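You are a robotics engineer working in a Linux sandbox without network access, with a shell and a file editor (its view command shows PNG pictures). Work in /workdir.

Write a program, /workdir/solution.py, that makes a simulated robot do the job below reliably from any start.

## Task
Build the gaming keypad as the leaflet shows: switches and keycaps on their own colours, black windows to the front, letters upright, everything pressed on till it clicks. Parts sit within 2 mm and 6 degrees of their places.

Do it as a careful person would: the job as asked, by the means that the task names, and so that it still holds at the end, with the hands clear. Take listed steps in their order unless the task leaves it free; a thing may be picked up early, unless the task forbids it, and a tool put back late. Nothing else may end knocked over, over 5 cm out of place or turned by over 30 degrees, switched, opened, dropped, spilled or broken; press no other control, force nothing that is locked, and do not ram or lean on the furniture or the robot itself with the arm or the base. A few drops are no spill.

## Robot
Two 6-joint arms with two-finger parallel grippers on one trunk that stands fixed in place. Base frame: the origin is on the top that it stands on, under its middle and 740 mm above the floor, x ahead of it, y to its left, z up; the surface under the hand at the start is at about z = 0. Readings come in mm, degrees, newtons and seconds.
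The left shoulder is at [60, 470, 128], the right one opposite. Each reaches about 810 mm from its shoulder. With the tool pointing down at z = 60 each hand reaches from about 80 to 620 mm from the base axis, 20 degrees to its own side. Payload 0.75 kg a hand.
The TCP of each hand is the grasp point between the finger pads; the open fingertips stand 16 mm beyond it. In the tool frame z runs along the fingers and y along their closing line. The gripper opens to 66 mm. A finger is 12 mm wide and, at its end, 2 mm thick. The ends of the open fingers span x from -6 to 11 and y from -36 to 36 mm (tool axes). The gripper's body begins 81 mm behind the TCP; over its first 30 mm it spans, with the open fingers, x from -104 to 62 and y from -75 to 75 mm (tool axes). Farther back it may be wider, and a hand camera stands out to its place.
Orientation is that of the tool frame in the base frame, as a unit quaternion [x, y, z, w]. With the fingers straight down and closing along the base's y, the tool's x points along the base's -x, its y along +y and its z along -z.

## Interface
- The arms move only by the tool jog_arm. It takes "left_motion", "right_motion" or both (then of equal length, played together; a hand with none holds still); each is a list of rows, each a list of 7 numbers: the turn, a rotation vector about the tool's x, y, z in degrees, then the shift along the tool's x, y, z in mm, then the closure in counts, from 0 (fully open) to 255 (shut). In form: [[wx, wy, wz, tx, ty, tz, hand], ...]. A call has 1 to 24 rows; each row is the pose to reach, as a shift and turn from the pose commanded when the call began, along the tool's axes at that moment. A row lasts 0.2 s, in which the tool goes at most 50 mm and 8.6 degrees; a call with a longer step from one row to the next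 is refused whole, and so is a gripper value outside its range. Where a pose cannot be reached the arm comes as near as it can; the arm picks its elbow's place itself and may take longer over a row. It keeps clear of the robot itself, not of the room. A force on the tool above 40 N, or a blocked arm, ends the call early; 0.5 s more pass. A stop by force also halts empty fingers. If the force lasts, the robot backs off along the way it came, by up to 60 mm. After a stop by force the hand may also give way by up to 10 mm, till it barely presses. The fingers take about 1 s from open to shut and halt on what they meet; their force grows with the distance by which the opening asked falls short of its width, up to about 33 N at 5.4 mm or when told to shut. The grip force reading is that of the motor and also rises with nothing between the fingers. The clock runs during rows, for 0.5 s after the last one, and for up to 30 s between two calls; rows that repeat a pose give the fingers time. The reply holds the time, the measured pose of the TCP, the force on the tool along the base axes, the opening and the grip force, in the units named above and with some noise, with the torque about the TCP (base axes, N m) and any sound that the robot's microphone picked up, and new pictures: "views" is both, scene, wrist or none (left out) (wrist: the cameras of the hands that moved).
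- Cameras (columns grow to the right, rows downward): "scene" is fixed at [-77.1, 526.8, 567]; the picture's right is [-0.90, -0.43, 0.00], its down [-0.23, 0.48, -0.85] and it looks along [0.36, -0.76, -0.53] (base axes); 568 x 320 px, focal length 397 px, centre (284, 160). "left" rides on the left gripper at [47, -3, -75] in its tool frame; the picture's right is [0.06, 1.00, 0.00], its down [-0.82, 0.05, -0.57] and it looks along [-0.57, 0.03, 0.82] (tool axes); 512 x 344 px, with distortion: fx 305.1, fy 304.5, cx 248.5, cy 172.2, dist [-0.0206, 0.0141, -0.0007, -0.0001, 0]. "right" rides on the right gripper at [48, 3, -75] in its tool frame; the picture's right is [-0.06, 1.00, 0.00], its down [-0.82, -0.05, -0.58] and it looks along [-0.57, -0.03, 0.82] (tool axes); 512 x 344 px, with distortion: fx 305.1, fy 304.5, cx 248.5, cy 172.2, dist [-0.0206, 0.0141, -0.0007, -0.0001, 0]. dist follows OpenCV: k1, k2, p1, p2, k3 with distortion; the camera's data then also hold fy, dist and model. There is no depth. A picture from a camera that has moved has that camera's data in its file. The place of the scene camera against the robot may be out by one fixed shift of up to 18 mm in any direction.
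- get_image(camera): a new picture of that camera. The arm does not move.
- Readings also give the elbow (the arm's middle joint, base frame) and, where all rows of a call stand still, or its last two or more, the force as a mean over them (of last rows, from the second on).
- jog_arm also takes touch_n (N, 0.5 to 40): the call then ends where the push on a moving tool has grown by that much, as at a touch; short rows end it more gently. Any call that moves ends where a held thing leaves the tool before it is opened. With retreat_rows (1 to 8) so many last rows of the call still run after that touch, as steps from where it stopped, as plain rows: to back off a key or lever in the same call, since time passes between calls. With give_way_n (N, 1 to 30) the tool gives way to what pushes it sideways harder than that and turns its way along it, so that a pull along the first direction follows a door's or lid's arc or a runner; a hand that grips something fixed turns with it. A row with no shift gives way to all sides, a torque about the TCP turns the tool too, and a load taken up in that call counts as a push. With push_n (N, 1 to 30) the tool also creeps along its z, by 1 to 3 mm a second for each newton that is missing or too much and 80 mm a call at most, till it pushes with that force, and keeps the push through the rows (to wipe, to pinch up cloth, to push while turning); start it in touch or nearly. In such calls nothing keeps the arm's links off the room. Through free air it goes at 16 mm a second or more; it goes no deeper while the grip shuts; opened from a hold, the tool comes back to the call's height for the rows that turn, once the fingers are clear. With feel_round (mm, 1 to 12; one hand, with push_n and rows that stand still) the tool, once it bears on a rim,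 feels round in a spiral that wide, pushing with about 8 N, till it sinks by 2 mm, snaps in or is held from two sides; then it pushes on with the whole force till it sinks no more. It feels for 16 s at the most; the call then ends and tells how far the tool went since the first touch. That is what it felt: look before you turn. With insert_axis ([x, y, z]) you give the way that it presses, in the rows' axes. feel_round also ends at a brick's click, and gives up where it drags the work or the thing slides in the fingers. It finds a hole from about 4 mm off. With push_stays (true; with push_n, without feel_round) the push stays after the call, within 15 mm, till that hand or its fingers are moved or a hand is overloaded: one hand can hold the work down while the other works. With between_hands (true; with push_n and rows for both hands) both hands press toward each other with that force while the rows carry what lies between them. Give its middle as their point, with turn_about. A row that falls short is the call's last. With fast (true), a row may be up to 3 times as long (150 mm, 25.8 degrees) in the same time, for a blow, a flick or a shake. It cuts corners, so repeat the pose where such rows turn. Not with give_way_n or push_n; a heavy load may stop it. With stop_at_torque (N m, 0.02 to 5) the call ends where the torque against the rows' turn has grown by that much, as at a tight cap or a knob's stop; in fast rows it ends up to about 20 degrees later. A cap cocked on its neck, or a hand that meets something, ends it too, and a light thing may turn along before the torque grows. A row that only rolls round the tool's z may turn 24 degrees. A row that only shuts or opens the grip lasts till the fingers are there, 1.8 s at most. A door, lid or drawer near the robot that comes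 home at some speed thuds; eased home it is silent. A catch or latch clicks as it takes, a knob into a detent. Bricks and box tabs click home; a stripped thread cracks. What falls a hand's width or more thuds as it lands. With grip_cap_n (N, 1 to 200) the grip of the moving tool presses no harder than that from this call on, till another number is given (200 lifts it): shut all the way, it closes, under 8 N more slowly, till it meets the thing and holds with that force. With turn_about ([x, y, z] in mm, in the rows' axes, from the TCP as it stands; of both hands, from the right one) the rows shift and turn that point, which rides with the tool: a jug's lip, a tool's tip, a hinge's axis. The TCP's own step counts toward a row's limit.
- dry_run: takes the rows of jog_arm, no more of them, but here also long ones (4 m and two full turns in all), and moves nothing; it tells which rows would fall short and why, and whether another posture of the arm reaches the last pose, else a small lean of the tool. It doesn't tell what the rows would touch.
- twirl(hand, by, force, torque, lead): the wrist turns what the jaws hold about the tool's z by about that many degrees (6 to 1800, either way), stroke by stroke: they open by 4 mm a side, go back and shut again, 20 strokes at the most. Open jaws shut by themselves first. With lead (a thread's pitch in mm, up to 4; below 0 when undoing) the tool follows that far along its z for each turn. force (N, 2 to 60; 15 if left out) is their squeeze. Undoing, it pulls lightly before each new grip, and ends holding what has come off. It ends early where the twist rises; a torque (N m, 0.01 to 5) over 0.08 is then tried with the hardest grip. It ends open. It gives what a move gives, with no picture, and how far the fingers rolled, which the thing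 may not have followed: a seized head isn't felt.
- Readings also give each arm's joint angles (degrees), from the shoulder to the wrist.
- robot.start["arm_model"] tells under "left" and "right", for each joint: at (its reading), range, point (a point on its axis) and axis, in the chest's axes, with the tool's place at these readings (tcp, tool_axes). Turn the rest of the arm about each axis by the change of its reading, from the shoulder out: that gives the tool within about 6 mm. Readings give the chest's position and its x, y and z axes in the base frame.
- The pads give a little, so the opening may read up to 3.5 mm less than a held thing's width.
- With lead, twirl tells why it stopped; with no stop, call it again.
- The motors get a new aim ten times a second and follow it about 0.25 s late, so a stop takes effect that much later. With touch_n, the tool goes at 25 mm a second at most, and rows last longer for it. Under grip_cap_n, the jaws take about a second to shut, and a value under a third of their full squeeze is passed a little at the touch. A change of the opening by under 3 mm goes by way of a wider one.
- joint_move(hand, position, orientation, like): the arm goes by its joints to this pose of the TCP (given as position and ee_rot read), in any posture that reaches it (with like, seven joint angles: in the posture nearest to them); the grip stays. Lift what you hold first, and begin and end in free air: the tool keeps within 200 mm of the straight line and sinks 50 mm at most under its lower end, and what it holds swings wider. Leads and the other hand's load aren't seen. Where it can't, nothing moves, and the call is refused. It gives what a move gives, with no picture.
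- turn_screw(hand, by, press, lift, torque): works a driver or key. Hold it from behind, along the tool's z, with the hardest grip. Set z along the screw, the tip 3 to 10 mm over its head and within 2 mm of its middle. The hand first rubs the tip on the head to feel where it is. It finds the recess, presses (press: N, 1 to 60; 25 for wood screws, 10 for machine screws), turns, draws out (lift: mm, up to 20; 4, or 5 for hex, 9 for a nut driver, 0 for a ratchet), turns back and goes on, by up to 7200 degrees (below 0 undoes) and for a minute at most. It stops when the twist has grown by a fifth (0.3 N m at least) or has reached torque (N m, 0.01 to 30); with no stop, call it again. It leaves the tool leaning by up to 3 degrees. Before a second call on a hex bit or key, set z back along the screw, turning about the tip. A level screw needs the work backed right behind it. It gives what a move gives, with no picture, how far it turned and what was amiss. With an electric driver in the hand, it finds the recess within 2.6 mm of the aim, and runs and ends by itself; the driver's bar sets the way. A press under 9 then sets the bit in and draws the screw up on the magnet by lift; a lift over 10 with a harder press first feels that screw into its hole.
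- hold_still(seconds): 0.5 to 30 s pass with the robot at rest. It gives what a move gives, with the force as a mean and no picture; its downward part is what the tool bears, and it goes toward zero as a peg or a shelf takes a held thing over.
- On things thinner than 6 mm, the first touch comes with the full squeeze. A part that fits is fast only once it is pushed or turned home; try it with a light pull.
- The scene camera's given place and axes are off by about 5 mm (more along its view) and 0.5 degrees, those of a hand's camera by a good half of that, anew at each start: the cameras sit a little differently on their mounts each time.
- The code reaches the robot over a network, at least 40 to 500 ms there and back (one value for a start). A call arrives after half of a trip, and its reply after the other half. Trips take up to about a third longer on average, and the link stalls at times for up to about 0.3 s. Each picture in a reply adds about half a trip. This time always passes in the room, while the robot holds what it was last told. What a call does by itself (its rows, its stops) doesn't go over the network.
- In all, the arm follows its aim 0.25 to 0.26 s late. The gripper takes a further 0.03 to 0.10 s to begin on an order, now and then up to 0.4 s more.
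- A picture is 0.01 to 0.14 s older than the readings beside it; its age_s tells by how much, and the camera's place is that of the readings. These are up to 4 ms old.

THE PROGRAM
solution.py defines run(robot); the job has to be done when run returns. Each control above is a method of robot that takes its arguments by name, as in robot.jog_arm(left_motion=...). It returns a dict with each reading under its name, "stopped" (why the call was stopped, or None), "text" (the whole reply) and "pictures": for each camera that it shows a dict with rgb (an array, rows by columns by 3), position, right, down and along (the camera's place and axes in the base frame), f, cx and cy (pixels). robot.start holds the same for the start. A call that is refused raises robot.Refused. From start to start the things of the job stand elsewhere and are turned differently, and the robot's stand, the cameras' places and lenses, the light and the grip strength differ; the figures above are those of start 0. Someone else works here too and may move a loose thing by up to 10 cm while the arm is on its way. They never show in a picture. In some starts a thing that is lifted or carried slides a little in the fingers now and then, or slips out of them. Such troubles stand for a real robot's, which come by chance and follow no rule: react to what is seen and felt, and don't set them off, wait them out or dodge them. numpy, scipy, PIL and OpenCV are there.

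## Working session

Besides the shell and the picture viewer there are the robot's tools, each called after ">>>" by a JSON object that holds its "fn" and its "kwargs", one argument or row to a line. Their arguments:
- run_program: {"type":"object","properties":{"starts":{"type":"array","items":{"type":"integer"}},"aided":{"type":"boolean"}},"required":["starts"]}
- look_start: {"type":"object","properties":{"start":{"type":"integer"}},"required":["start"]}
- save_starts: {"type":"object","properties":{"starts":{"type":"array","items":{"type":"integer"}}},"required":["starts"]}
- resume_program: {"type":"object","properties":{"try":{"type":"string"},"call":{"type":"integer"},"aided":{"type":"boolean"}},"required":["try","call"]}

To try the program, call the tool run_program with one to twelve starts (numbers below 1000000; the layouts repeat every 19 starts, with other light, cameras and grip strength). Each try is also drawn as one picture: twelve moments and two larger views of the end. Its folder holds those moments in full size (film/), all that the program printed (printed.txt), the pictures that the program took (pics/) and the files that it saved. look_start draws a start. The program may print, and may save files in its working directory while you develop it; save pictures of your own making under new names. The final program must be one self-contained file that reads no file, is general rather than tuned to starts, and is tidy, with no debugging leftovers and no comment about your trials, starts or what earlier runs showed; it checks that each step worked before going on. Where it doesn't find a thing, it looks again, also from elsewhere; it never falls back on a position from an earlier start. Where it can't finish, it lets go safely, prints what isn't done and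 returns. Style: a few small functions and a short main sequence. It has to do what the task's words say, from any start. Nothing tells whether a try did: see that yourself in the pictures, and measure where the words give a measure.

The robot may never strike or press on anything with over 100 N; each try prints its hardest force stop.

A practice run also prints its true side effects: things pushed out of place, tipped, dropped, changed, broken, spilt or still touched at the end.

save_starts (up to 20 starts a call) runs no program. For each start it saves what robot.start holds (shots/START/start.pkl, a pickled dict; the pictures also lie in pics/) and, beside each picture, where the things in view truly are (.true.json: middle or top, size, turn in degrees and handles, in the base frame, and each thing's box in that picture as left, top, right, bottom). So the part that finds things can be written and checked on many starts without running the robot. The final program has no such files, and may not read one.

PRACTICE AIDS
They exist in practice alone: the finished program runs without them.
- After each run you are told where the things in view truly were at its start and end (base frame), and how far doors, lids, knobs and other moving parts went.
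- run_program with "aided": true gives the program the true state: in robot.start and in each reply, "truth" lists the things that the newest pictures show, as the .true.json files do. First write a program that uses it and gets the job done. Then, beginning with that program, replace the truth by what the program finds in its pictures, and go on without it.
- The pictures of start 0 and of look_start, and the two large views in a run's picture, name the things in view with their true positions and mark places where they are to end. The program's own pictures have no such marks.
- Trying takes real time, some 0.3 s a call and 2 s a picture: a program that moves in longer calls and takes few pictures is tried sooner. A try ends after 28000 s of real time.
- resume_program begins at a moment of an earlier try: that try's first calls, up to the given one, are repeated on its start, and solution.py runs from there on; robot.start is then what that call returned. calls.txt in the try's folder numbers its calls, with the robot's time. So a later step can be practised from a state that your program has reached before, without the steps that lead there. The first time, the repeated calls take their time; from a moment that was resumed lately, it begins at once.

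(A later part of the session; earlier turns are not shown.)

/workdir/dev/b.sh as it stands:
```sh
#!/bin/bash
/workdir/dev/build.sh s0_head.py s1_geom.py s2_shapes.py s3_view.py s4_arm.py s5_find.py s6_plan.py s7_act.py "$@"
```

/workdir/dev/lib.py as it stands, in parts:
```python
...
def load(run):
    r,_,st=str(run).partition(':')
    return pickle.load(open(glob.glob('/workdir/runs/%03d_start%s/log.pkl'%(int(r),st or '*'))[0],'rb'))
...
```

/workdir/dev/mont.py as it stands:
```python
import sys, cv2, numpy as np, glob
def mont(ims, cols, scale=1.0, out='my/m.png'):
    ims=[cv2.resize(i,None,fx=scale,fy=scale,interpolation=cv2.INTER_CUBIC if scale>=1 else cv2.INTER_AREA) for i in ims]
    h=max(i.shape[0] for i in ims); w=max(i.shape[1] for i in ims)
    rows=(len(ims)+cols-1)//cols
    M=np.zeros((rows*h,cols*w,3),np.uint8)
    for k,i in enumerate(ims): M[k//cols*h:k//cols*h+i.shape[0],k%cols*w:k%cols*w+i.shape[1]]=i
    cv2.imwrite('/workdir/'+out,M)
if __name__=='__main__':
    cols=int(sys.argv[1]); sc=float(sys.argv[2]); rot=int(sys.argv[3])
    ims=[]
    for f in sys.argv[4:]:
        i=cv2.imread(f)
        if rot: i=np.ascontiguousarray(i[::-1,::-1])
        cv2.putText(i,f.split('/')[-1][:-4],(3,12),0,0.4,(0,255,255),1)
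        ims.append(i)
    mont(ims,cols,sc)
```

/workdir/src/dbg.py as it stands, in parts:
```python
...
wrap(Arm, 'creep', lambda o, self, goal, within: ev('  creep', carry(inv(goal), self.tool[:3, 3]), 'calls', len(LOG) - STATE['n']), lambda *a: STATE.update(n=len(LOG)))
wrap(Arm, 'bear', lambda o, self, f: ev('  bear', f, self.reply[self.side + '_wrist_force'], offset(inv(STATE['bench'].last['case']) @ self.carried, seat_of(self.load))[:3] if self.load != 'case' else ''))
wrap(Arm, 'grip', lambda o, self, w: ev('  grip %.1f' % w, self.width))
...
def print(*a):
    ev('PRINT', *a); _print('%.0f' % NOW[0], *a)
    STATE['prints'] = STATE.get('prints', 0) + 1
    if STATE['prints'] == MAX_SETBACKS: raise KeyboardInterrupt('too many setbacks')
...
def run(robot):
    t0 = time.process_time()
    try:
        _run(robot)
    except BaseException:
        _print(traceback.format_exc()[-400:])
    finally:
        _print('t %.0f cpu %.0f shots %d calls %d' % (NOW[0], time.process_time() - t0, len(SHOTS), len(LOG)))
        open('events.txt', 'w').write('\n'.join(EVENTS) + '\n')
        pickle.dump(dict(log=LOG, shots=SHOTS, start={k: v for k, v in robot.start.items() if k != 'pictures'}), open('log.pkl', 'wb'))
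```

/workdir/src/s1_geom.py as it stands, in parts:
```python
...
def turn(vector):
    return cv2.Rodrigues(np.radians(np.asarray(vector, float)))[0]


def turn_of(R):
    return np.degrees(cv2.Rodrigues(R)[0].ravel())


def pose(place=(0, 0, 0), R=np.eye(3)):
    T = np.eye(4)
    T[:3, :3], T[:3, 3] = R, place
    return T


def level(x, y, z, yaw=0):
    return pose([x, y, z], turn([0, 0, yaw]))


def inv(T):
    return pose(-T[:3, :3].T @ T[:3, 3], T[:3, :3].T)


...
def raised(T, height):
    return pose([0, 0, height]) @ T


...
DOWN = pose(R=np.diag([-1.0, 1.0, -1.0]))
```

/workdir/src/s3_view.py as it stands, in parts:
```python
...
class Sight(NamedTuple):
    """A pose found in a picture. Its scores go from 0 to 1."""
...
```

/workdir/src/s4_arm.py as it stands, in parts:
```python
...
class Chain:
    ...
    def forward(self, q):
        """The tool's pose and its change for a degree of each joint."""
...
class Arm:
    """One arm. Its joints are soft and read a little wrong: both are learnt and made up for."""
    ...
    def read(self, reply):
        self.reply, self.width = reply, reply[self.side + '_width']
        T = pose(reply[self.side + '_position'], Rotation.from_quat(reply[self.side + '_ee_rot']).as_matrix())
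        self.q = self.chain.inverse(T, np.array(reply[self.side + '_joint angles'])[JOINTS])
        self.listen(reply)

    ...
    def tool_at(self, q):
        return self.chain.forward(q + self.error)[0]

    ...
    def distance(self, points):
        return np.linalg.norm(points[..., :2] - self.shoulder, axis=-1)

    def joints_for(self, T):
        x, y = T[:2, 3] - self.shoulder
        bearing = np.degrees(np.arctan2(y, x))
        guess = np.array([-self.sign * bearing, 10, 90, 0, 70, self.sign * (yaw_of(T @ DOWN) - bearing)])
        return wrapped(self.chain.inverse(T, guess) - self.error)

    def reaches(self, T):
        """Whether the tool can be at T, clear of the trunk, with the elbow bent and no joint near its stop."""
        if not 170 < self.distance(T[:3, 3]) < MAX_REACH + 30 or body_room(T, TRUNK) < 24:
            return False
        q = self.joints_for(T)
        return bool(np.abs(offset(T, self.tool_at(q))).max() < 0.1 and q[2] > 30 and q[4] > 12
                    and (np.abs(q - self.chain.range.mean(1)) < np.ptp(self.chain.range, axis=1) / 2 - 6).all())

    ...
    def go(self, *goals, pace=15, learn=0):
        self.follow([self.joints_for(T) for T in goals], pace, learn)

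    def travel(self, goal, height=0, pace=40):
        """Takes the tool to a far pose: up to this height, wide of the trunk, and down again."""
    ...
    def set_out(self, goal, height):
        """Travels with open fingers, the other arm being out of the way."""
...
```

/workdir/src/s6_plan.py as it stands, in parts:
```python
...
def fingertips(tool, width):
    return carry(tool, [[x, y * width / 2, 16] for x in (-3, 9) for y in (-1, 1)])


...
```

>>> {"fn": "run_program", "kwargs": {
  "starts": [114,116,117,118,119,122,124,125]
}}

```text
start 114: the program ran to its end; ended at 115 s after 41 calls; force stops 0; side effects: pad kit is still touched; picture: runs/018_start114/film.png
truly, at the start (base frame, mm): keypad case middle [188.0, -46.0, 20.0], turned -70.0 degrees; red key switch middle [228.0, 162.0, 14.0], turned -91.0 degrees; yellow key switch middle [265.0, 152.0, 14.0], turned -85.0 degrees; green key switch middle [227.0, 72.0, 14.0], turned -91.0 degrees; blue key switch middle [274.0, 93.0, 14.0], turned -91.0 degrees; white key switch middle [227.0, 117.0, 14.0], turned -91.0 degrees; red keycap middle [257.0, -176.0, 11.0], turned -136.0 degrees; yellow keycap middle [224.0, -148.0, 11.0], turned -91.0 degrees; green keycap middle [270.0, -216.0, 11.0], turned -91.0 degrees; blue keycap middle [208.0, -240.0, 11.0], turned 57.0 degrees; white keycap middle [223.0, -193.0, 11.0], turned -91.0 degrees; keypad top frame middle [324.0, -39.0, 17.0], turned -91.0 degrees; volume knob middle [110.0, -32.0, 8.0], turned 43.0 degrees; red t-shirt middle [463.0, 313.0, 44.0]; blue power lead middle [371.0, -576.0, 3.0]; keypad leaflet middle [513.0, -55.0, 133.0], turned -95.0 degrees
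truly, at the end (base frame, mm): keypad case middle [224.0, -36.0, 23.0], turned -92.0 degrees; red key switch middle [228.0, 162.0, 14.0], turned -91.0 degrees; yellow key switch middle [265.0, 152.0, 14.0], turned -85.0 degrees; green key switch middle [227.0, 72.0, 14.0], turned -91.0 degrees; blue key switch middle [274.0, 93.0, 14.0], turned -91.0 degrees; white key switch middle [227.0, 117.0, 14.0], turned -91.0 degrees; red keycap middle [258.0, -176.0, 11.0], turned -136.0 degrees; yellow keycap middle [224.0, -148.0, 11.0], turned -91.0 degrees; green keycap middle [270.0, -216.0, 11.0], turned -91.0 degrees; blue keycap middle [208.0, -240.0, 11.0], turned 57.0 degrees; white keycap middle [223.0, -193.0, 11.0], turned -91.0 degrees; keypad top frame middle [324.0, -39.0, 17.0], turned -91.0 degrees; volume knob middle [110.0, -32.0, 8.0], turned 43.0 degrees; small beige work board middle [280.0, -39.0, 7.0], turned -91.0 degrees; red t-shirt middle [463.0, 313.0, 44.0]; keypad leaflet middle [513.0, -55.0, 133.0], turned -95.0 degrees
                                                                                                                  ~~~~~~~^^^^^^^^^^^
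  File "solution.py", line 134, in seat_of
    return pose([{**KEY_X, 'frame': 0, 'knob': SHAFT_X}[name.split()[0]], 0, kind_of(name).seat])
                                                        ^^^^^^^^^^
AttributeError: 'NoneType' object has no attribute 'split'

t 115 cpu 59 shots 12 calls 31

start 116: the program ran to its end; ended at 126 s after 49 calls; force stops 1, the hardest at 44 N; side effects: none; picture: runs/018_start116/film.png
truly, at the start (base frame, mm): keypad case middle [91.0, 217.0, 17.0], turned -45.0 degrees; yellow key switch middle [272.0, 277.0, 14.0], turned -90.0 degrees; green key switch middle [241.0, 215.0, 14.0], turned 9.0 degrees; blue key switch middle [272.0, 232.0, 14.0], turned -90.0 degrees; white key switch middle [225.0, 255.0, 14.0], turned -90.0 degrees; red keycap middle [285.0, -42.0, 11.0], turned 16.0 degrees; yellow keycap middle [225.0, -10.0, 11.0], turned -90.0 degrees; green keycap middle [291.0, -92.0, 11.0], turned -148.0 degrees; blue keycap middle [225.0, -100.0, 11.0], turned -90.0 degrees; white keycap middle [225.0, -55.0, 11.0], turned -90.0 degrees; keypad top frame middle [324.0, 100.0, 17.0], turned -90.0 degrees; volume knob middle [366.0, -35.0, 11.0], turned -120.0 degrees; keypad leaflet middle [493.0, 102.0, 133.0], turned -92.0 degrees; red t-shirt middle [463.0, 463.0, 44.0]; small beige work board middle [280.0, 100.0, 7.0], turned -90.0 degrees
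truly, at the end (base frame, mm): keypad case middle [121.0, -6.0, 17.0], turned -91.0 degrees; red key switch middle [225.0, 300.0, 14.0], turned -90.0 degrees; yellow key switch middle [272.0, 277.0, 14.0], turned -90.0 degrees; green key switch middle [241.0, 215.0, 14.0], turned 9.0 degrees; blue key switch middle [272.0, 232.0, 14.0], turned -90.0 degrees; white key switch middle [225.0, 255.0, 14.0], turned -90.0 degrees; red keycap middle [285.0, -42.0, 11.0], turned 16.0 degrees; yellow keycap middle [225.0, -10.0, 11.0], turned -90.0 degrees; green keycap middle [291.0, -92.0, 11.0], turned -148.0 degrees; blue keycap middle [225.0, -100.0, 11.0], turned -90.0 degrees; white keycap middle [225.0, -55.0, 11.0], turned -90.0 degrees; keypad top frame middle [324.0, 100.0, 17.0], turned -90.0 degrees; volume knob middle [366.0, -35.0, 11.0], turned -120.0 degrees; small beige work board middle [280.0, 100.0, 7.0], turned -90.0 degrees; blue power lead middle [371.0, -426.0, 3.0]; red t-shirt middle [463.0, 463.0, 44.0]
113 red switch: stopped in row 7 (left hand): the force on the tool passed its limit at 44 N (the readings are from after the stop); the commanded pose is now the measured one
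                                                                                                                  ~~~~~~~^^^^^^^^^^^
  File "solution.py", line 134, in seat_of
    return pose([{**KEY_X, 'frame': 0, 'knob': SHAFT_X}[name.split()[0]], 0, kind_of(name).seat])
                                                        ^^^^^^^^^^
AttributeError: 'NoneType' object has no attribute 'split'

t 126 cpu 55 shots 13 calls 38

start 117: the program ran to its end; ended at 117 s after 41 calls; force stops 0; side effects: none; picture: runs/018_start117/film.png
truly, at the start (base frame, mm): keypad case middle [243.0, 56.0, 23.0], turned -89.0 degrees; red key switch middle [222.0, 255.0, 14.0], turned -89.0 degrees; yellow key switch middle [269.0, 233.0, 14.0], turned -89.0 degrees; green key switch middle [224.0, 165.0, 14.0], turned -89.0 degrees; blue key switch middle [270.0, 188.0, 14.0], turned -89.0 degrees; white key switch middle [208.0, 214.0, 14.0], turned -9.0 degrees; red keycap middle [277.0, -76.0, 11.0], turned -89.0 degrees; yellow keycap middle [228.0, -42.0, 11.0], turned 96.0 degrees; green keycap middle [278.0, -121.0, 11.0], turned -89.0 degrees; blue keycap middle [231.0, -145.0, 11.0], turned -89.0 degrees; white keycap middle [213.0, -105.0, 11.0], turned -148.0 degrees; keypad top frame middle [325.0, 57.0, 17.0], turned -89.0 degrees; volume knob middle [280.0, 150.0, 14.0], turned 176.0 degrees; small beige work board middle [281.0, 56.0, 7.0], turned -89.0 degrees; keypad leaflet middle [528.0, 74.0, 133.0], turned -96.0 degrees; red t-shirt middle [463.0, 413.0, 44.0]
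truly, at the end (base frame, mm): keypad case middle [118.0, 3.0, 17.0], turned -89.0 degrees; red key switch middle [222.0, 255.0, 14.0], turned -89.0 degrees; yellow key switch middle [269.0, 233.0, 14.0], turned -89.0 degrees; green key switch middle [224.0, 165.0, 14.0], turned -89.0 degrees; blue key switch middle [271.0, 188.0, 14.0], turned -89.0 degrees; white key switch middle [208.0, 214.0, 14.0], turned -9.0 degrees; red keycap middle [277.0, -76.0, 11.0], turned -89.0 degrees; yellow keycap middle [228.0, -42.0, 11.0], turned 96.0 degrees; green keycap middle [278.0, -121.0, 11.0], turned -89.0 degrees; blue keycap middle [231.0, -145.0, 11.0], turned -89.0 degrees; white keycap middle [213.0, -105.0, 11.0], turned -148.0 degrees; keypad top frame middle [326.0, 57.0, 17.0], turned -89.0 degrees; volume knob middle [280.0, 150.0, 14.0], turned 176.0 degrees; small beige work board middle [282.0, 56.0, 7.0], turned -89.0 degrees; blue power lead middle [371.0, -476.0, 3.0]; red t-shirt middle [463.0, 413.0, 44.0]
                                                                                                                  ~~~~~~~^^^^^^^^^^^
  File "solution.py", line 134, in seat_of
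    return pose([{**KEY_X, 'frame': 0, 'knob': SHAFT_X}[name.split()[0]], 0, kind_of(name).seat])
                                                        ^^^^^^^^^^
AttributeError: 'NoneType' object has no attribute 'split'

t 117 cpu 57 shots 12 calls 31

start 118: the program ran to its end; ended at 125 s after 43 calls; force stops 0; side effects: none; picture: runs/018_start118/film.png
truly, at the start (base frame, mm): keypad case middle [101.0, 108.0, 17.0], turned 26.0 degrees; red key switch middle [227.0, 197.0, 14.0], turned -92.0 degrees; yellow key switch middle [273.0, 173.0, 14.0], turned -92.0 degrees; green key switch middle [235.0, 121.0, 14.0], turned 18.0 degrees; blue key switch middle [272.0, 128.0, 14.0], turned -92.0 degrees; white key switch middle [226.0, 152.0, 14.0], turned -92.0 degrees; red keycap middle [264.0, -136.0, 11.0], turned -92.0 degrees; yellow keycap middle [218.0, -113.0, 11.0], turned -92.0 degrees; green keycap middle [263.0, -181.0, 11.0], turned -92.0 degrees; blue keycap middle [215.0, -203.0, 11.0], turned -92.0 degrees; white keycap middle [216.0, -158.0, 11.0], turned -92.0 degrees; keypad top frame middle [320.0, -6.0, 17.0], turned -92.0 degrees; volume knob middle [238.0, -4.0, 14.0], turned 170.0 degrees; keypad leaflet middle [488.0, 40.0, 133.0], turned -93.0 degrees; small beige work board middle [276.0, -4.0, 7.0], turned -92.0 degrees; red t-shirt middle [463.0, 362.0, 44.0]
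truly, at the end (base frame, mm): keypad case middle [122.0, -4.0, 17.0], turned -92.0 degrees; red key switch middle [227.0, 197.0, 14.0], turned -92.0 degrees; yellow key switch middle [273.0, 173.0, 14.0], turned -92.0 degrees; green key switch middle [235.0, 121.0, 14.0], turned 18.0 degrees; blue key switch middle [272.0, 128.0, 14.0], turned -92.0 degrees; white key switch middle [226.0, 152.0, 14.0], turned -92.0 degrees; red keycap middle [264.0, -136.0, 11.0], turned -92.0 degrees; yellow keycap middle [218.0, -113.0, 11.0], turned -92.0 degrees; green keycap middle [263.0, -181.0, 11.0], turned -92.0 degrees; blue keycap middle [215.0, -203.0, 11.0], turned -92.0 degrees; white keycap middle [216.0, -158.0, 11.0], turned -92.0 degrees; keypad top frame middle [320.0, -6.0, 17.0], turned -92.0 degrees; volume knob middle [238.0, -4.0, 14.0], turned 170.0 degrees; small beige work board middle [276.0, -5.0, 7.0], turned -92.0 degrees; blue plug middle [229.0, -506.0, 6.0], turned 90.0 degrees; red t-shirt middle [463.0, 362.0, 44.0]
                                                                                                                  ~~~~~~~^^^^^^^^^^^
  File "solution.py", line 134, in seat_of
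    return pose([{**KEY_X, 'frame': 0, 'knob': SHAFT_X}[name.split()[0]], 0, kind_of(name).seat])
                                                        ^^^^^^^^^^
AttributeError: 'NoneType' object has no attribute 'split'

t 125 cpu 59 shots 12 calls 33

start 119: the program ran to its end; ended at 124 s after 45 calls; force stops 0; side effects: none; picture: runs/018_start119/film.png
truly, at the start (base frame, mm): keypad case middle [98.0, 152.0, 17.0], turned 110.0 degrees; red key switch middle [225.0, 300.0, 14.0], turned -90.0 degrees; yellow key switch middle [272.0, 277.0, 14.0], turned -90.0 degrees; green key switch middle [220.0, 192.0, 14.0], turned 96.0 degrees; blue key switch middle [272.0, 232.0, 14.0], turned -90.0 degrees; white key switch middle [225.0, 255.0, 14.0], turned -90.0 degrees; red keycap middle [272.0, -32.0, 11.0], turned -90.0 degrees; yellow keycap middle [231.0, -1.0, 11.0], turned -139.0 degrees; green keycap middle [272.0, -77.0, 11.0], turned -90.0 degrees; blue keycap middle [225.0, -100.0, 11.0], turned -90.0 degrees; white keycap middle [225.0, -55.0, 11.0], turned -90.0 degrees; keypad top frame middle [324.0, 100.0, 17.0], turned -90.0 degrees; volume knob middle [335.0, -45.0, 14.0], turned -33.0 degrees; small beige work board middle [280.0, 100.0, 7.0], turned -90.0 degrees; keypad leaflet middle [492.0, 99.0, 133.0], turned -88.0 degrees; red t-shirt middle [463.0, 463.0, 44.0]
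truly, at the end (base frame, mm): keypad case middle [116.0, 4.0, 17.0], turned -90.0 degrees; red key switch middle [225.0, 300.0, 14.0], turned -90.0 degrees; yellow key switch middle [272.0, 277.0, 14.0], turned -90.0 degrees; green key switch middle [220.0, 192.0, 14.0], turned 96.0 degrees; blue key switch middle [272.0, 232.0, 14.0], turned -90.0 degrees; white key switch middle [225.0, 255.0, 14.0], turned -90.0 degrees; red keycap middle [272.0, -32.0, 11.0], turned -90.0 degrees; yellow keycap middle [231.0, -1.0, 11.0], turned -139.0 degrees; green keycap middle [272.0, -77.0, 11.0], turned -90.0 degrees; blue keycap middle [225.0, -100.0, 11.0], turned -90.0 degrees; white keycap middle [225.0, -55.0, 11.0], turned -90.0 degrees; keypad top frame middle [324.0, 100.0, 17.0], turned -90.0 degrees; volume knob middle [335.0, -45.0, 14.0], turned -33.0 degrees; small beige work board middle [280.0, 100.0, 7.0], turned -90.0 degrees; yellow plug middle [229.0, -482.0, 6.0], turned 90.0 degrees; blue power lead middle [371.0, -426.0, 3.0]
                                                                                                                  ~~~~~~~^^^^^^^^^^^
  File "solution.py", line 134, in seat_of
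    return pose([{**KEY_X, 'frame': 0, 'knob': SHAFT_X}[name.split()[0]], 0, kind_of(name).seat])
                                                        ^^^^^^^^^^
AttributeError: 'NoneType' object has no attribute 'split'

t 124 cpu 58 shots 12 calls 35

start 122: the program ran to its end; ended at 123 s after 44 calls; force stops 0; side effects: none; picture: runs/018_start122/film.png
truly, at the start (base frame, mm): keypad case middle [89.0, 116.0, 17.0], turned 63.0 degrees; red key switch middle [239.0, 317.0, 14.0], turned -120.0 degrees; yellow key switch middle [272.0, 277.0, 14.0], turned -90.0 degrees; green key switch middle [225.0, 210.0, 14.0], turned -90.0 degrees; blue key switch middle [272.0, 232.0, 14.0], turned -90.0 degrees; white key switch middle [225.0, 255.0, 14.0], turned -90.0 degrees; red keycap middle [272.0, -32.0, 11.0], turned -90.0 degrees; yellow keycap middle [225.0, -10.0, 11.0], turned -90.0 degrees; green keycap middle [272.0, -77.0, 11.0], turned -90.0 degrees; blue keycap middle [222.0, -118.0, 11.0], turned 35.0 degrees; white keycap middle [225.0, -55.0, 11.0], turned -90.0 degrees; keypad top frame middle [324.0, 100.0, 17.0], turned -90.0 degrees; volume knob middle [191.0, 104.0, 11.0], turned -100.0 degrees; keypad leaflet middle [475.0, 22.0, 133.0], turned -89.0 degrees; small beige work board middle [280.0, 100.0, 7.0], turned -90.0 degrees; red t-shirt middle [463.0, 462.0, 44.0]
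truly, at the end (base frame, mm): keypad case middle [118.0, 4.0, 17.0], turned -90.0 degrees; red key switch middle [239.0, 317.0, 14.0], turned -120.0 degrees; yellow key switch middle [272.0, 277.0, 14.0], turned -90.0 degrees; green key switch middle [225.0, 210.0, 14.0], turned -90.0 degrees; blue key switch middle [272.0, 232.0, 14.0], turned -90.0 degrees; white key switch middle [225.0, 255.0, 14.0], turned -90.0 degrees; red keycap middle [272.0, -32.0, 11.0], turned -90.0 degrees; yellow keycap middle [225.0, -10.0, 11.0], turned -90.0 degrees; green keycap middle [272.0, -77.0, 11.0], turned -90.0 degrees; blue keycap middle [222.0, -118.0, 11.0], turned 35.0 degrees; white keycap middle [225.0, -55.0, 11.0], turned -90.0 degrees; keypad top frame middle [324.0, 100.0, 17.0], turned -90.0 degrees; volume knob middle [191.0, 104.0, 11.0], turned -100.0 degrees; blue plug middle [229.0, -406.0, 6.0], turned 90.0 degrees; small beige work board middle [280.0, 100.0, 7.0], turned -90.0 degrees; blue plug middle [229.0, -446.0, 6.0], turned 90.0 degrees
                                                                                                                  ~~~~~~~^^^^^^^^^^^
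  File "solution.py", line 134, in seat_of
    return pose([{**KEY_X, 'frame': 0, 'knob': SHAFT_X}[name.split()[0]], 0, kind_of(name).seat])
                                                        ^^^^^^^^^^
AttributeError: 'NoneType' object has no attribute 'split'

t 123 cpu 56 shots 12 calls 34

start 124: the program ran to its end; ended at 132 s after 44 calls; force stops 0; side effects: pad kit is still touched; picture: runs/018_start124/film.png
truly, at the start (base frame, mm): keypad case middle [97.0, 131.0, 17.0], turned -12.0 degrees; red key switch middle [232.0, 260.0, 14.0], turned -92.0 degrees; yellow key switch middle [278.0, 236.0, 14.0], turned -92.0 degrees; green key switch middle [229.0, 170.0, 14.0], turned -92.0 degrees; blue key switch middle [281.0, 181.0, 14.0], turned 125.0 degrees; white key switch middle [238.0, 210.0, 14.0], turned -175.0 degrees; red keycap middle [269.0, -73.0, 11.0], turned -92.0 degrees; yellow keycap middle [223.0, -50.0, 11.0], turned -92.0 degrees; green keycap middle [267.0, -118.0, 11.0], turned -92.0 degrees; blue keycap middle [210.0, -128.0, 11.0], turned 101.0 degrees; white keycap middle [221.0, -95.0, 11.0], turned -92.0 degrees; keypad top frame middle [325.0, 57.0, 17.0], turned -92.0 degrees; volume knob middle [368.0, -64.0, 10.0], turned 87.0 degrees; keypad leaflet middle [520.0, 47.0, 133.0], turned -88.0 degrees; small beige work board middle [281.0, 59.0, 7.0], turned -92.0 degrees; red t-shirt middle [463.0, 413.0, 44.0]
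truly, at the end (base frame, mm): keypad case middle [117.0, -5.0, 17.0], turned -92.0 degrees; red key switch middle [232.0, 260.0, 14.0], turned -92.0 degrees; yellow key switch middle [279.0, 236.0, 14.0], turned -92.0 degrees; green key switch middle [229.0, 170.0, 14.0], turned -92.0 degrees; blue key switch middle [281.0, 181.0, 14.0], turned 125.0 degrees; white key switch middle [238.0, 210.0, 14.0], turned -175.0 degrees; red keycap middle [269.0, -73.0, 11.0], turned -92.0 degrees; yellow keycap middle [223.0, -50.0, 11.0], turned -92.0 degrees; green keycap middle [267.0, -118.0, 11.0], turned -92.0 degrees; blue keycap middle [210.0, -128.0, 11.0], turned 101.0 degrees; white keycap middle [221.0, -95.0, 11.0], turned -92.0 degrees; keypad top frame middle [325.0, 57.0, 17.0], turned -92.0 degrees; volume knob middle [368.0, -64.0, 10.0], turned 87.0 degrees; small beige work board middle [281.0, 58.0, 7.0], turned -92.0 degrees; blue plug middle [229.0, -456.0, 6.0], turned 90.0 degrees; blue plug middle [229.0, -496.0, 6.0], turned 90.0 degrees
                                                                                                                  ~~~~~~~^^^^^^^^^^^
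  File "solution.py", line 134, in seat_of
    return pose([{**KEY_X, 'frame': 0, 'knob': SHAFT_X}[name.split()[0]], 0, kind_of(name).seat])
                                                        ^^^^^^^^^^
AttributeError: 'NoneType' object has no attribute 'split'

t 132 cpu 53 shots 12 calls 34

start 125: the program ran to its end; ended at 428 s after 288 calls; force stops 0; side effects: none; picture: runs/018_start125/film.png
truly, at the start (base frame, mm): keypad case middle [65.0, 211.0, 17.0], turned 86.0 degrees; red key switch middle [154.0, 295.0, 14.0], turned -90.0 degrees; yellow key switch middle [201.0, 272.0, 14.0], turned -90.0 degrees; green key switch middle [141.0, 186.0, 14.0], turned -48.0 degrees; blue key switch middle [201.0, 227.0, 14.0], turned -90.0 degrees; white key switch middle [154.0, 250.0, 14.0], turned -90.0 degrees; red keycap middle [200.0, -37.0, 11.0], turned -90.0 degrees; yellow keycap middle [153.0, -15.0, 11.0], turned -90.0 degrees; green keycap middle [200.0, -82.0, 11.0], turned -90.0 degrees; white keycap middle [153.0, -60.0, 11.0], turned -90.0 degrees; keypad top frame middle [253.0, 94.0, 17.0], turned -90.0 degrees; volume knob middle [51.0, -138.0, 8.0], turned 141.0 degrees; keypad leaflet middle [446.0, 77.0, 133.0], turned -78.0 degrees; small beige work board middle [209.0, 95.0, 7.0], turned -90.0 degrees; red t-shirt middle [413.0, 463.0, 44.0]
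truly, at the end (base frame, mm): keypad case middle [65.0, 211.0, 17.0], turned 86.0 degrees; red key switch middle [154.0, 295.0, 14.0], turned -90.0 degrees; yellow key switch middle [201.0, 272.0, 14.0], turned -90.0 degrees; green key switch middle [141.0, 186.0, 14.0], turned -48.0 degrees; blue key switch middle [201.0, 227.0, 14.0], turned -90.0 degrees; white key switch middle [154.0, 250.0, 14.0], turned -90.0 degrees; red keycap middle [200.0, -37.0, 11.0], turned -90.0 degrees; yellow keycap middle [153.0, -15.0, 11.0], turned -90.0 degrees; green keycap middle [200.0, -82.0, 11.0], turned -90.0 degrees; blue keycap middle [153.0, -105.0, 11.0], turned -90.0 degrees; white keycap middle [153.0, -60.0, 11.0], turned -90.0 degrees; keypad top frame middle [253.0, 94.0, 17.0], turned -90.0 degrees; volume knob middle [51.0, -138.0, 8.0], turned 141.0 degrees; small beige work board middle [209.0, 95.0, 7.0], turned -90.0 degrees; blue plug middle [179.0, -406.0, 6.0], turned 90.0 degrees; blue plug middle [179.0, -446.0, 6.0], turned 90.0 degrees
90 red switch: the fingers closed to 0.2 mm and do not hold the case
107 red switch: the fingers closed to 0.0 mm and do not hold the case
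125 red switch: the fingers closed to 0.0 mm and do not hold the case
142 red switch: the fingers closed to 0.0 mm and do not hold the case
167 red switch: the fingers closed to 0.1 mm and do not hold the case
189 red switch: the fingers closed to 0.0 mm and do not hold the case
224 red switch: the fingers closed to 0.3 mm and do not hold the case
248 red switch: the fingers closed to 0.1 mm and do not hold the case
266 red switch: the fingers closed to 0.0 mm and do not hold the case
300 red switch: the fingers closed to 0.1 mm and do not hold the case
335 red switch: the fingers closed to 0.0 mm and do not hold the case
359 red switch: the fingers closed to 0.0 mm and do not hold the case
393 red switch: the fingers closed to 0.1 mm and do not hold the case
428 red switch: the fingers closed to 0.2 mm and do not hold the case
 "solution.py", line 1423, in g
    out = f(*a, **k)
  File "solution.py", line 1389, in mount
    print(f'{name}: {why}')
    ~~~~~^^^^^^^^^^^^^^^^^^
  File "solution.py", line 1490, in print
    if STATE['prints'] == MAX_SETBACKS: raise KeyboardInterrupt('too many setbacks')
                                        ^^^^^^^^^^^^^^^^^^^^^^^^^^^^^^^^^^^^^^^^^^^^
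KeyboardInterrupt: too many setbacks

t 428 cpu 127 shots 67 calls 223
```

```bash
cd /workdir; sed -i "s/ if self.load != 'case' else ''))/ if self.load in ORDER else ''))/; s/traceback.format_exc()\[-400:\]/traceback.format_exc()[-200:]/" src/dbg.py; grep -v '^ *[0-9.]*  *  \(red\|yellow\|green\|blue\|white\) ' runs/018_start116/events.txt | sed -n '9,60p' | cut -c1-150; echo; grep -v '^ *[0-9.]*  *  \(red\|yellow\|green\|blue\|white\) ' runs/018_start125/events.txt | sed -n '9,30p' | cut -c1-150
```

```text
  36.1     fit frame [323.4 101.8 14.7 y-89.7 t0.4] 0.82/409 
  36.1     fit case [89.9 219.3 15.3 y-44.4 t1.3] 0.41/1040 
  36.1     fit frame [321.3 102.7 7.7 y-89.9 t7.7] 0.74/112 
  36.1     fit case [89.6 217.3 15.9 y-44.2 t0.4] 0.62/675 
  36.1     fit frame [322.5 102.2 12.8 y-89.9 t2.0] 0.87/118 
  36.1     fit case [91.1 221.3 16.1 y-44.7 t0.6] 0.90/59 [ 1.5  4.   0.2  0.3 -0.9 -0.5]
  36.1     fit frame [325.6 104.0 12.3 y-89.8 t0.7] 0.75/249 
  36.1     fit frame [323.2 103.1 14.8 y-89.7 t0.5] 0.88/31 [-0.2  1.3  0.1  0.1  0.  -0. ]
  36.1 board [279.9 103.0 0.0 y-89.7 t0.0] [array([-0.3,  0.3,  0.1, -0.6,  1.5,  2.1]), array([-0.7, -0.3,  0. ,  3.5,  0. , -1.2])]
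  36.1     frame [323.4 101.8 14.7 y-89.7 t0.4] 1.06
  36.1     case [89.6 217.3 15.9 y-44.2 t0.4] 0.84
  36.1 ===== red switch
  36.1 grasp case left [91.8 215.2 23.4 y-44.2 t0.4] cost -10 open 65
  73.1 #8 call 23 left [94.6 215.9 78.7 y-44.0 t0.2] w 66.1
  73.1     fit case [88.1 215.4 16.5 y-44.7 t0.2] 0.72/526 
  73.1     fit frame [321.8 98.2 15.3 y-90.2 t0.4] 0.63/151 
  73.1 grasp case left [90.2 213.3 24.1 y-44.7 t0.2] cost -15 open 65
  75.4   grip 64.6 66.1
  81.4   creep [-1.8  1.4 -0.2] calls 2
  81.4 #9 call 27 left [92.5 213.0 24.3 y-45.1 t0.6] w 66.1
  81.4     fit case [86.9 214.8 16.6 y-44.8 t0.2] 0.77/548 [-1.2 -0.5  0.1  0.   0.2 -0.1]
  84.5   creep [-0.3  1.1  0.3] calls 1
  86.0   grip 0.0 48.0
  86.0 #10 call 30 left [89.6 213.5 23.7 y-45.0 t0.4] w 48.0
  86.0     fit case [87.6 215.6 16.8 y-44.8 t0.2] 0.77/550 [ 0.3 -0.3  0.3 -0.1 -0.1 -0.1]
  88.1     took [-0.1 -0.1 -0.6  0.3 -0.2 -0.2]
  88.1 shelf case [120.0 -10.0 16.0 y-89.7 t0.0]
  96.3   bear 0 [-0.7, 2.7, -3.6] 
  97.3   grip 59.0 58.8
  99.0 grasp red switch left [224.6 301.3 27.4 y-91.5 t0.0] cost -9 open 33
 104.2 #11 call 39 left [225.6 298.3 62.9 y-91.6 t1.0] w 66.1
 104.2     fit case [116.7 -3.1 16.2 y-89.5 t2.1] 0.91/65 [-0.8  4.2 -1.1 -2.9  0.1  1. ]
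 104.2     fit frame [321.4 98.5 10.1 y-89.4 t1.4] 0.72/220 
 104.2     find_key red switch [221.4 299.7 6.3 y-89.5 t2.3] trust 1.07 score 0.74
 104.2     find_key white switch [220.7 255.6 9.0 y-91.4 t4.6] trust 1.03 score 0.68
 104.2     find_key red switch [221.4 299.7 6.3 y-89.5 t2.2] trust 1.07 score 0.74
 104.2 grasp red switch left [221.5 296.7 24.6 y-89.5 t0.0] cost -17 open 33
 108.4   grip 33.2 33.2
 112.9 ! left stopped in row 7 (left hand): the force on the tool passed its limit at 44 N (the readings are from after the stop); the commanded pose 
 112.9 PRINT red switch: stopped in row 7 (left hand): the force on the tool passed its limit at 44 N (the readings are from after the stop); the comm
 114.8 grasp red switch left [221.5 296.7 24.6 y-89.5 t0.0] cost -16 open 33
 116.3 #12 call 45 left [219.8 296.8 58.9 y-89.1 t0.5] w 65.8
 116.3     fit case [118.9 -1.8 16.6 y-89.0 t1.3] 0.92/54 [ 1.4  5.6 -0.7 -1.3  1.2  1.5]
 116.3     fit frame [321.5 97.7 11.1 y-90.2 t1.1] 0.74/169 
 116.3     find_key red switch [221.7 300.1 7.4 y-89.3 t2.3] trust 1.10 score 0.72
 116.3     find_key white switch [221.1 256.0 9.7 y-89.5 t3.3] trust 1.03 score 0.65
 116.3     find_key red switch [221.7 300.1 7.4 y-89.2 t2.3] trust 1.10 score 0.72
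 116.3 grasp red switch left [221.8 297.1 25.7 y-89.3 t0.0] cost -17 open 33
 120.1   grip 33.2 33.2

  37.2     fit frame [257.3 94.5 14.1 y-89.7 t0.7] 0.72/402 
  37.2     fit frame [383.5 155.3 14.4 y-117.5 t7.7] 0.16/237 
  37.2     fit case [67.7 209.6 16.8 y87.1 t2.0] 0.65/1135 
  37.2     fit frame [255.6 91.1 10.1 y-89.2 t4.7] 0.56/249 
  37.2     fit case [67.7 210.7 16.2 y85.7 t0.8] 0.69/681 
  37.2     fit frame [257.5 94.4 14.8 y-89.5 t1.3] 0.59/408 
  37.2     fit frame [256.9 93.7 15.1 y-89.5 t1.2] 0.85/288 
  37.2     fit frame [257.3 95.0 15.0 y-90.1 t0.4] 0.85/80 
  37.2     fit frame [258.2 95.6 14.7 y-90.8 t1.7] 0.92/39 
  37.2     fit case [64.2 213.6 14.1 y87.3 t0.8] 0.85/375 
  37.2     fit frame [257.0 95.0 15.2 y-90.2 t2.6] 0.62/377 
  37.2 board [212.8 94.6 0.0 y-89.9 t0.0] [array([-0.7,  0.3, -0.6,  0.9, -0.2,  1.7]), array([ 0.4, -0.7,  0.5, -0.9, -2.3,  1.5])]
  37.2     case [67.7 209.6 16.8 y87.1 t2.0] 1.18
  37.2     frame [256.9 93.7 15.1 y-89.5 t1.2] 0.94
  37.2     knob [59.7 -139.7 4.3 y2.5 t1.6] 1.37
  37.2 ===== red switch
  37.2 grasp case left [68.3 217.6 21.8 y87.5 t25.5] cost 50 open 65
  77.1 #8 call 23 left [72.9 242.9 70.1 y87.0 t25.3] w 65.8
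  77.1     fit case [68.8 208.4 16.8 y86.6 t0.7] 0.81/479 
  77.1 grasp case left [69.2 216.4 21.7 y86.5 t25.5] cost 36 open 65
  79.1   grip 64.6 65.8
  83.0   creep [ -2.7  -2.2 -31.9] calls 4
```

```bash
cd /workdir; sed -n '24,33p' runs/018_start125/calls.txt | cut -c1-200; grep -n 'creep\|grasp\|^ *[0-9.]* #' runs/018_start125/events.txt | sed -n '9,40p' | cut -c1-110; cat > dev/t21.py <<'E'
exec(open('dev/lib.py').read())
D=load('18:125')
for l in D['log'][16:22]:
    r=l['r']; print(r['t'],l['q'],l.get('aim'),r['left_position'],r['left_wrist_force'],r['left_elbow'])
print(D['start']['arm_model']['left']['range'])
for st in (114,117,118,119,122,124):
    D=load(f'18:{st}'); s=D['shots'][-1]; 
    class R: start=D['start']
    a=Arm(R,'left'); err=open(f'runs/018_start{st}/events.txt').read().split('[array(')[1].split(')')[0]; a.error=np.array(eval(err)); l=D['log'][-1]
    T=max((Sight(*t) for n,t in s['fits'] if n=='red switch'),key=lambda s:s.trust).pose
    print(st,'tips',fingertips(a.tool_at(l['q']),33)[:,2].min().round(1),'looked %.1f'%(T[2,3]-4.7),D['log'][-2]['r']['left_wrist_force'],l['r']['left_wrist_force'],a.distance(T[:3,3]).round(), a.tool_at(l['q'])[2,3]-a.tool_at(D['log'][-2]['q'])[2,3])
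E
python3 dev/t21.py
```

```text
24 79.1 s jog_arm
25 80.5 s jog_arm
26 81.3 s jog_arm
27 82.1 s jog_arm
28 83.0 s jog_arm
29 83.1 s get_image
30 84.0 s jog_arm
31 84.8 s jog_arm
32 85.7 s jog_arm
33 86.5 s jog_arm
35:  37.2 grasp case left [68.3 217.6 21.8 y87.5 t25.5] cost 50 open 65
36:  77.1 #8 call 23 left [72.9 242.9 70.1 y87.0 t25.3] w 65.8
38:  77.1 grasp case left [69.2 216.4 21.7 y86.5 t25.5] cost 36 open 65
40:  83.0   creep [ -2.7  -2.2 -31.9] calls 4
41:  83.0 #9 call 29 left [72.1 232.5 49.4 y87.3 t25.2] w 65.8
43:  86.5   creep [ -3.5  -1.8 -30.8] calls 4
45:  88.0 #10 call 35 left [71.1 232.5 48.1 y87.1 t25.0] w 0.2
49:  91.5 grasp case left [69.2 216.4 21.7 y86.5 t25.5] cost 36 open 65
50:  94.0 #11 call 39 left [69.7 239.4 73.1 y86.9 t25.7] w 64.6
53:  94.0 grasp case left [69.2 216.5 22.1 y86.5 t25.4] cost 36 open 65
55: 100.2   creep [  0.9   1.4 -30.7] calls 4
56: 100.2 #12 call 45 left [68.1 229.0 50.2 y87.6 t25.5] w 64.6
58: 103.7   creep [  0.5   1.8 -30.6] calls 4
60: 105.3 #13 call 51 left [67.5 228.3 49.7 y87.7 t25.7] w 0.0
64: 108.6 grasp case left [69.2 216.5 22.1 y86.5 t25.4] cost 64 open 65
65: 111.3 #14 call 55 left [71.6 239.4 73.4 y87.0 t25.9] w 65.3
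68: 111.3 grasp case left [69.2 216.4 22.0 y86.4 t25.4] cost 29 open 65
70: 117.4   creep [  2.2   1.1 -30.1] calls 4
71: 117.4 #15 call 61 left [68.4 227.4 50.1 y87.4 t25.8] w 65.3
73: 121.2   creep [  1.5   1.5 -29.7] calls 4
75: 122.8 #16 call 67 left [68.6 227.8 49.0 y87.8 t25.8] w 0.0
79: 126.2 grasp case left [69.2 216.4 22.0 y86.4 t25.4] cost 18 open 65
80: 128.7 #17 call 71 left [69.7 240.0 72.0 y86.6 t25.3] w 64.5
82: 128.7 grasp case left [68.9 216.4 22.0 y86.4 t25.4] cost 19 open 65
84: 135.2   creep [  0.3   2.3 -31.1] calls 4
85: 135.2 #18 call 77 left [67.1 229.7 50.2 y87.4 t25.6] w 64.5
87: 138.7   creep [ -0.3   2.9 -31.1] calls 4
89: 140.3 #19 call 83 left [65.0 229.5 50.1 y86.9 t25.7] w 0.0
93: 143.8 grasp case left [68.9 216.4 22.0 y86.4 t25.4] cost -50 open 65
94: 146.5 #20 call 87 left [72.1 239.1 71.3 y86.4 t25.6] w 64.4
97: 146.5 grasp case left [67.3 186.5 22.2 y86.5 t25.5] cost -0 open 65
98: 149.9 #21 call 89 left [67.5 208.9 72.5 y86.9 t25.4] w 64.4
79.1 [ 81.8  -32.   155.44  10.86  33.21 157.91] [ 82.43 -31.98 155.47  11.76  33.   158.  ] [71.3, 247.4, 66.9] [0.1, -0.2, 0.9] [42.9, 577.6, 414.0]
80.5 [ 84.64 -25.91 156.41   7.87  25.13 162.54] [ 86.71 -15.83 156.7   11.09  14.65 159.79] [70.3, 236.6, 47.7] [0.8, -0.1, 1.5] [51.5, 547.6, 425.8]
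81.3 [ 84.8  -25.89 156.47   7.46  25.01 162.86] [ 86.71 -15.83 156.7   11.09  14.65 159.79] [70.3, 236.7, 47.4] [0.3, 0.1, 1.2] [51.5, 547.6, 425.8]
82.1 [ 84.95 -25.87 156.45   7.09  25.04 163.32] [ 86.71 -15.83 156.7   11.09  14.65 159.79] [70.2, 236.8, 47.3] [0.3, -0.5, 0.9] [51.5, 547.6, 425.8]
83.0 [ 84.95 -25.75 156.48   7.12  24.91 163.29] [ 86.71 -15.83 156.7   11.09  14.65 159.79] [70.2, 236.7, 46.9] [1.7, 1.3, 0.8] [50.6, 546.3, 421.0]
84.0 [ 84.85 -25.49 156.45   7.56  24.88 162.82] [ 86.66 -15.88 156.61  11.29  14.82 159.63] [70.0, 236.7, 46.1] [1.1, 0.7, 0.3] [53.9, 543.7, 425.2]
[[-175.0, 175.0], [-104.0, 70.0], [0.0, 0.0], [2.0, 178.0], [-175.0, 175.0], [-105.0, 126.0], [-175.0, 175.0]]
114 tips 7.3 looked 5.8 [-2.7, 7.2, 20.4] [-2.5, -2.0, 4.0] 348.0 0.278981704693507
117 tips 6.7 looked 5.7 [-4.7, 7.7, 29.0] [-1.1, 1.2, 4.2] 274.0 0.10003091465597436
118 tips 6.3 looked 5.2 [-2.1, 5.4, 21.7] [0.4, 0.1, 3.8] 322.0 0.10466043157859417
119 tips 5.9 looked 4.3 [-5.9, 7.1, 34.3] [-0.1, -1.4, 0.2] 238.0 0.28754888063582484
122 tips 6.6 looked 5.2 [-3.6, 4.6, 31.9] [-0.6, 1.0, 1.2] 241.0 -0.026198831887654705
124 tips 6.4 looked 4.6 [-7.2, 5.3, 28.0] [-1.6, 0.9, 4.7] 275.0 0.1671044010095386
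```

View /workdir/runs/018_start125/film.png

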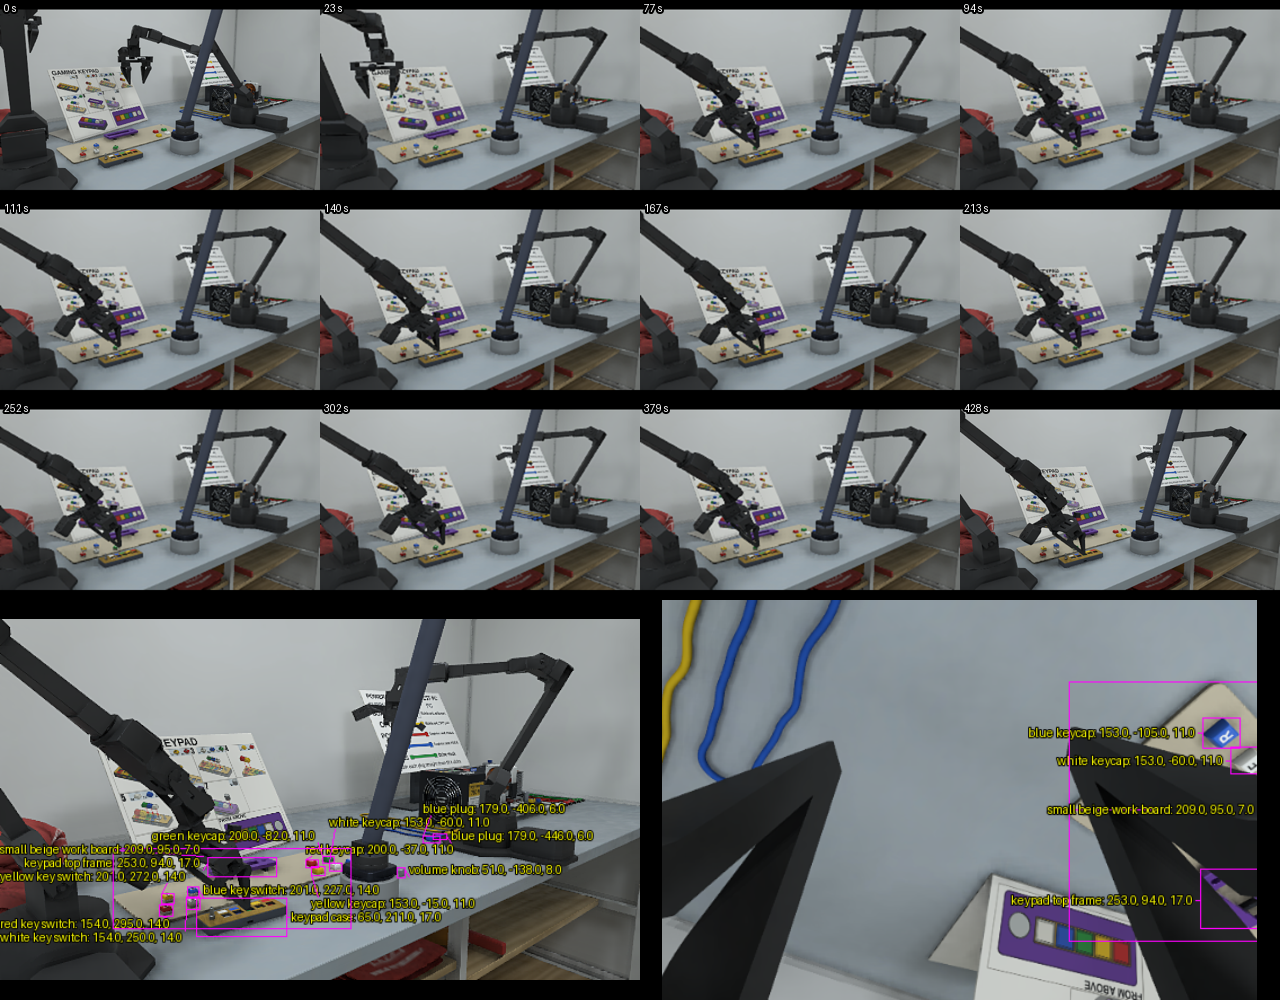

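```bash
cd /workdir; cat > src/x6.py <<'E'


def run(robot):
    left, right = arms = Arm(robot, 'left'), Arm(robot, 'right')
    left.other, right.other = right, left
    arm = left
    arm.set_out(level(230, 200, 150, 0) @ DOWN, 150)
    out = []
    def dry(T):
        D = inv(arm.chain.forward(arm.aim)[0]) @ T
        r = robot.dry_run(left_motion=[[*turn_of(D[:3, :3]).tolist(), *D[:3, 3].tolist(), 0]])
        return r['text']
    goal = level(69, 216, 22, 86.5) @ pose(R=turn([0, 25.5, 0])) @ DOWN
    if (goal[:3, 2] @ [0, -1, 0]) < 0: goal = level(69, 216, 22, 86.5) @ pose(R=turn([0, -25.5, 0])) @ DOWN
    arm.travel(goal @ pose([0, 0, -55]), 100)
    print(dry(goal)[:600])
    arm.go(goal); print(arm.reply['text'][:500])
    arm.go(raised(goal, 100))
    for bearing in (-90, -40):
        for d in (180, 210, 240, 270):
            for yaw in (0, 90, 180, 270):
                for lean in (-42, -25, 0, 25):
                    T = level(60 + d * np.cos(np.radians(bearing)), 470 + d * np.sin(np.radians(bearing)), 16, bearing + yaw) @ pose(R=turn([0, lean, 0])) @ DOWN
                    out.append((bearing, d, yaw, lean, T, arm.reaches(T), arm.joints_for(T), dry(T)))
    pickle.dump(out, open('dry.pkl', 'wb'))
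E
dev/b.sh dbg.py x6.py
```

```text
built
```

>>> {"fn": "run_program", "kwargs": {
  "starts": [125]
}}

```text
start 125: the program ran to its end; ended at 23 s after 134 calls; force stops 0; side effects: none; picture: runs/019_start125/film.png
truly, at the start (base frame, mm): keypad case middle [65.0, 211.0, 17.0], turned 86.0 degrees; red key switch middle [154.0, 295.0, 14.0], turned -90.0 degrees; yellow key switch middle [201.0, 272.0, 14.0], turned -90.0 degrees; green key switch middle [141.0, 186.0, 14.0], turned -48.0 degrees; blue key switch middle [201.0, 227.0, 14.0], turned -90.0 degrees; white key switch middle [154.0, 250.0, 14.0], turned -90.0 degrees; red keycap middle [200.0, -37.0, 11.0], turned -90.0 degrees; yellow keycap middle [153.0, -15.0, 11.0], turned -90.0 degrees; green keycap middle [200.0, -82.0, 11.0], turned -90.0 degrees; white keycap middle [153.0, -60.0, 11.0], turned -90.0 degrees; keypad top frame middle [253.0, 94.0, 17.0], turned -90.0 degrees; volume knob middle [51.0, -138.0, 8.0], turned 141.0 degrees; keypad leaflet middle [446.0, 77.0, 133.0], turned -78.0 degrees; small beige work board middle [209.0, 95.0, 7.0], turned -90.0 degrees; red t-shirt middle [413.0, 463.0, 44.0]
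truly, at the end (base frame, mm): keypad case middle [65.0, 211.0, 17.0], turned 86.0 degrees; red key switch middle [154.0, 295.0, 14.0], turned -90.0 degrees; yellow key switch middle [201.0, 272.0, 14.0], turned -90.0 degrees; green key switch middle [141.0, 186.0, 14.0], turned -48.0 degrees; blue key switch middle [201.0, 227.0, 14.0], turned -90.0 degrees; white key switch middle [154.0, 250.0, 14.0], turned -90.0 degrees; red keycap middle [200.0, -37.0, 11.0], turned -90.0 degrees; yellow keycap middle [153.0, -15.0, 11.0], turned -90.0 degrees; green keycap middle [200.0, -82.0, 11.0], turned -90.0 degrees; blue keycap middle [153.0, -105.0, 11.0], turned -90.0 degrees; white keycap middle [153.0, -60.0, 11.0], turned -90.0 degrees; keypad top frame middle [253.0, 94.0, 17.0], turned -90.0 degrees; volume knob middle [51.0, -138.0, 8.0], turned 141.0 degrees; blue plug middle [179.0, -406.0, 6.0], turned 90.0 degrees; blue plug middle [179.0, -446.0, 6.0], turned 90.0 degrees; blue power lead middle [321.0, -426.0, 3.0]
10 left hand would fall short: row 1 (row 1: the arm would meet the robot's body; short by 28.0 mm and 0.0 degrees; no clear posture reaches the last pose from here; it does with the tool turned by [1.0, 13.0, -6.0] degrees about the base axes)
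11 t: 11.1
left_position: [71.0, 226.7, 45.3]
left_ee_rot: [-0.665, 0.714, -0.151, -0.159]
left_wrist_force: [0.5, -0.5, 1.0]
left_wrist_torque: [0.06, 0.03, 0.02]
left_width: 65.8
left_gripper_force: 0.2
left_joint angles: [84.2, -23.2, 0.0, 155.4, 10.0, 23.1, 161.8]
left_elbow: [54.4, 529.6, 424.6]
left hand out of reach, approached as far as the arm can: row 3 (row 3: the arm would meet the robot's body; short by 13.0 mm and 0.0 degrees)
right_position: [228.9, -331.9, 201.8]
right_ee_rot: [-0.3
```

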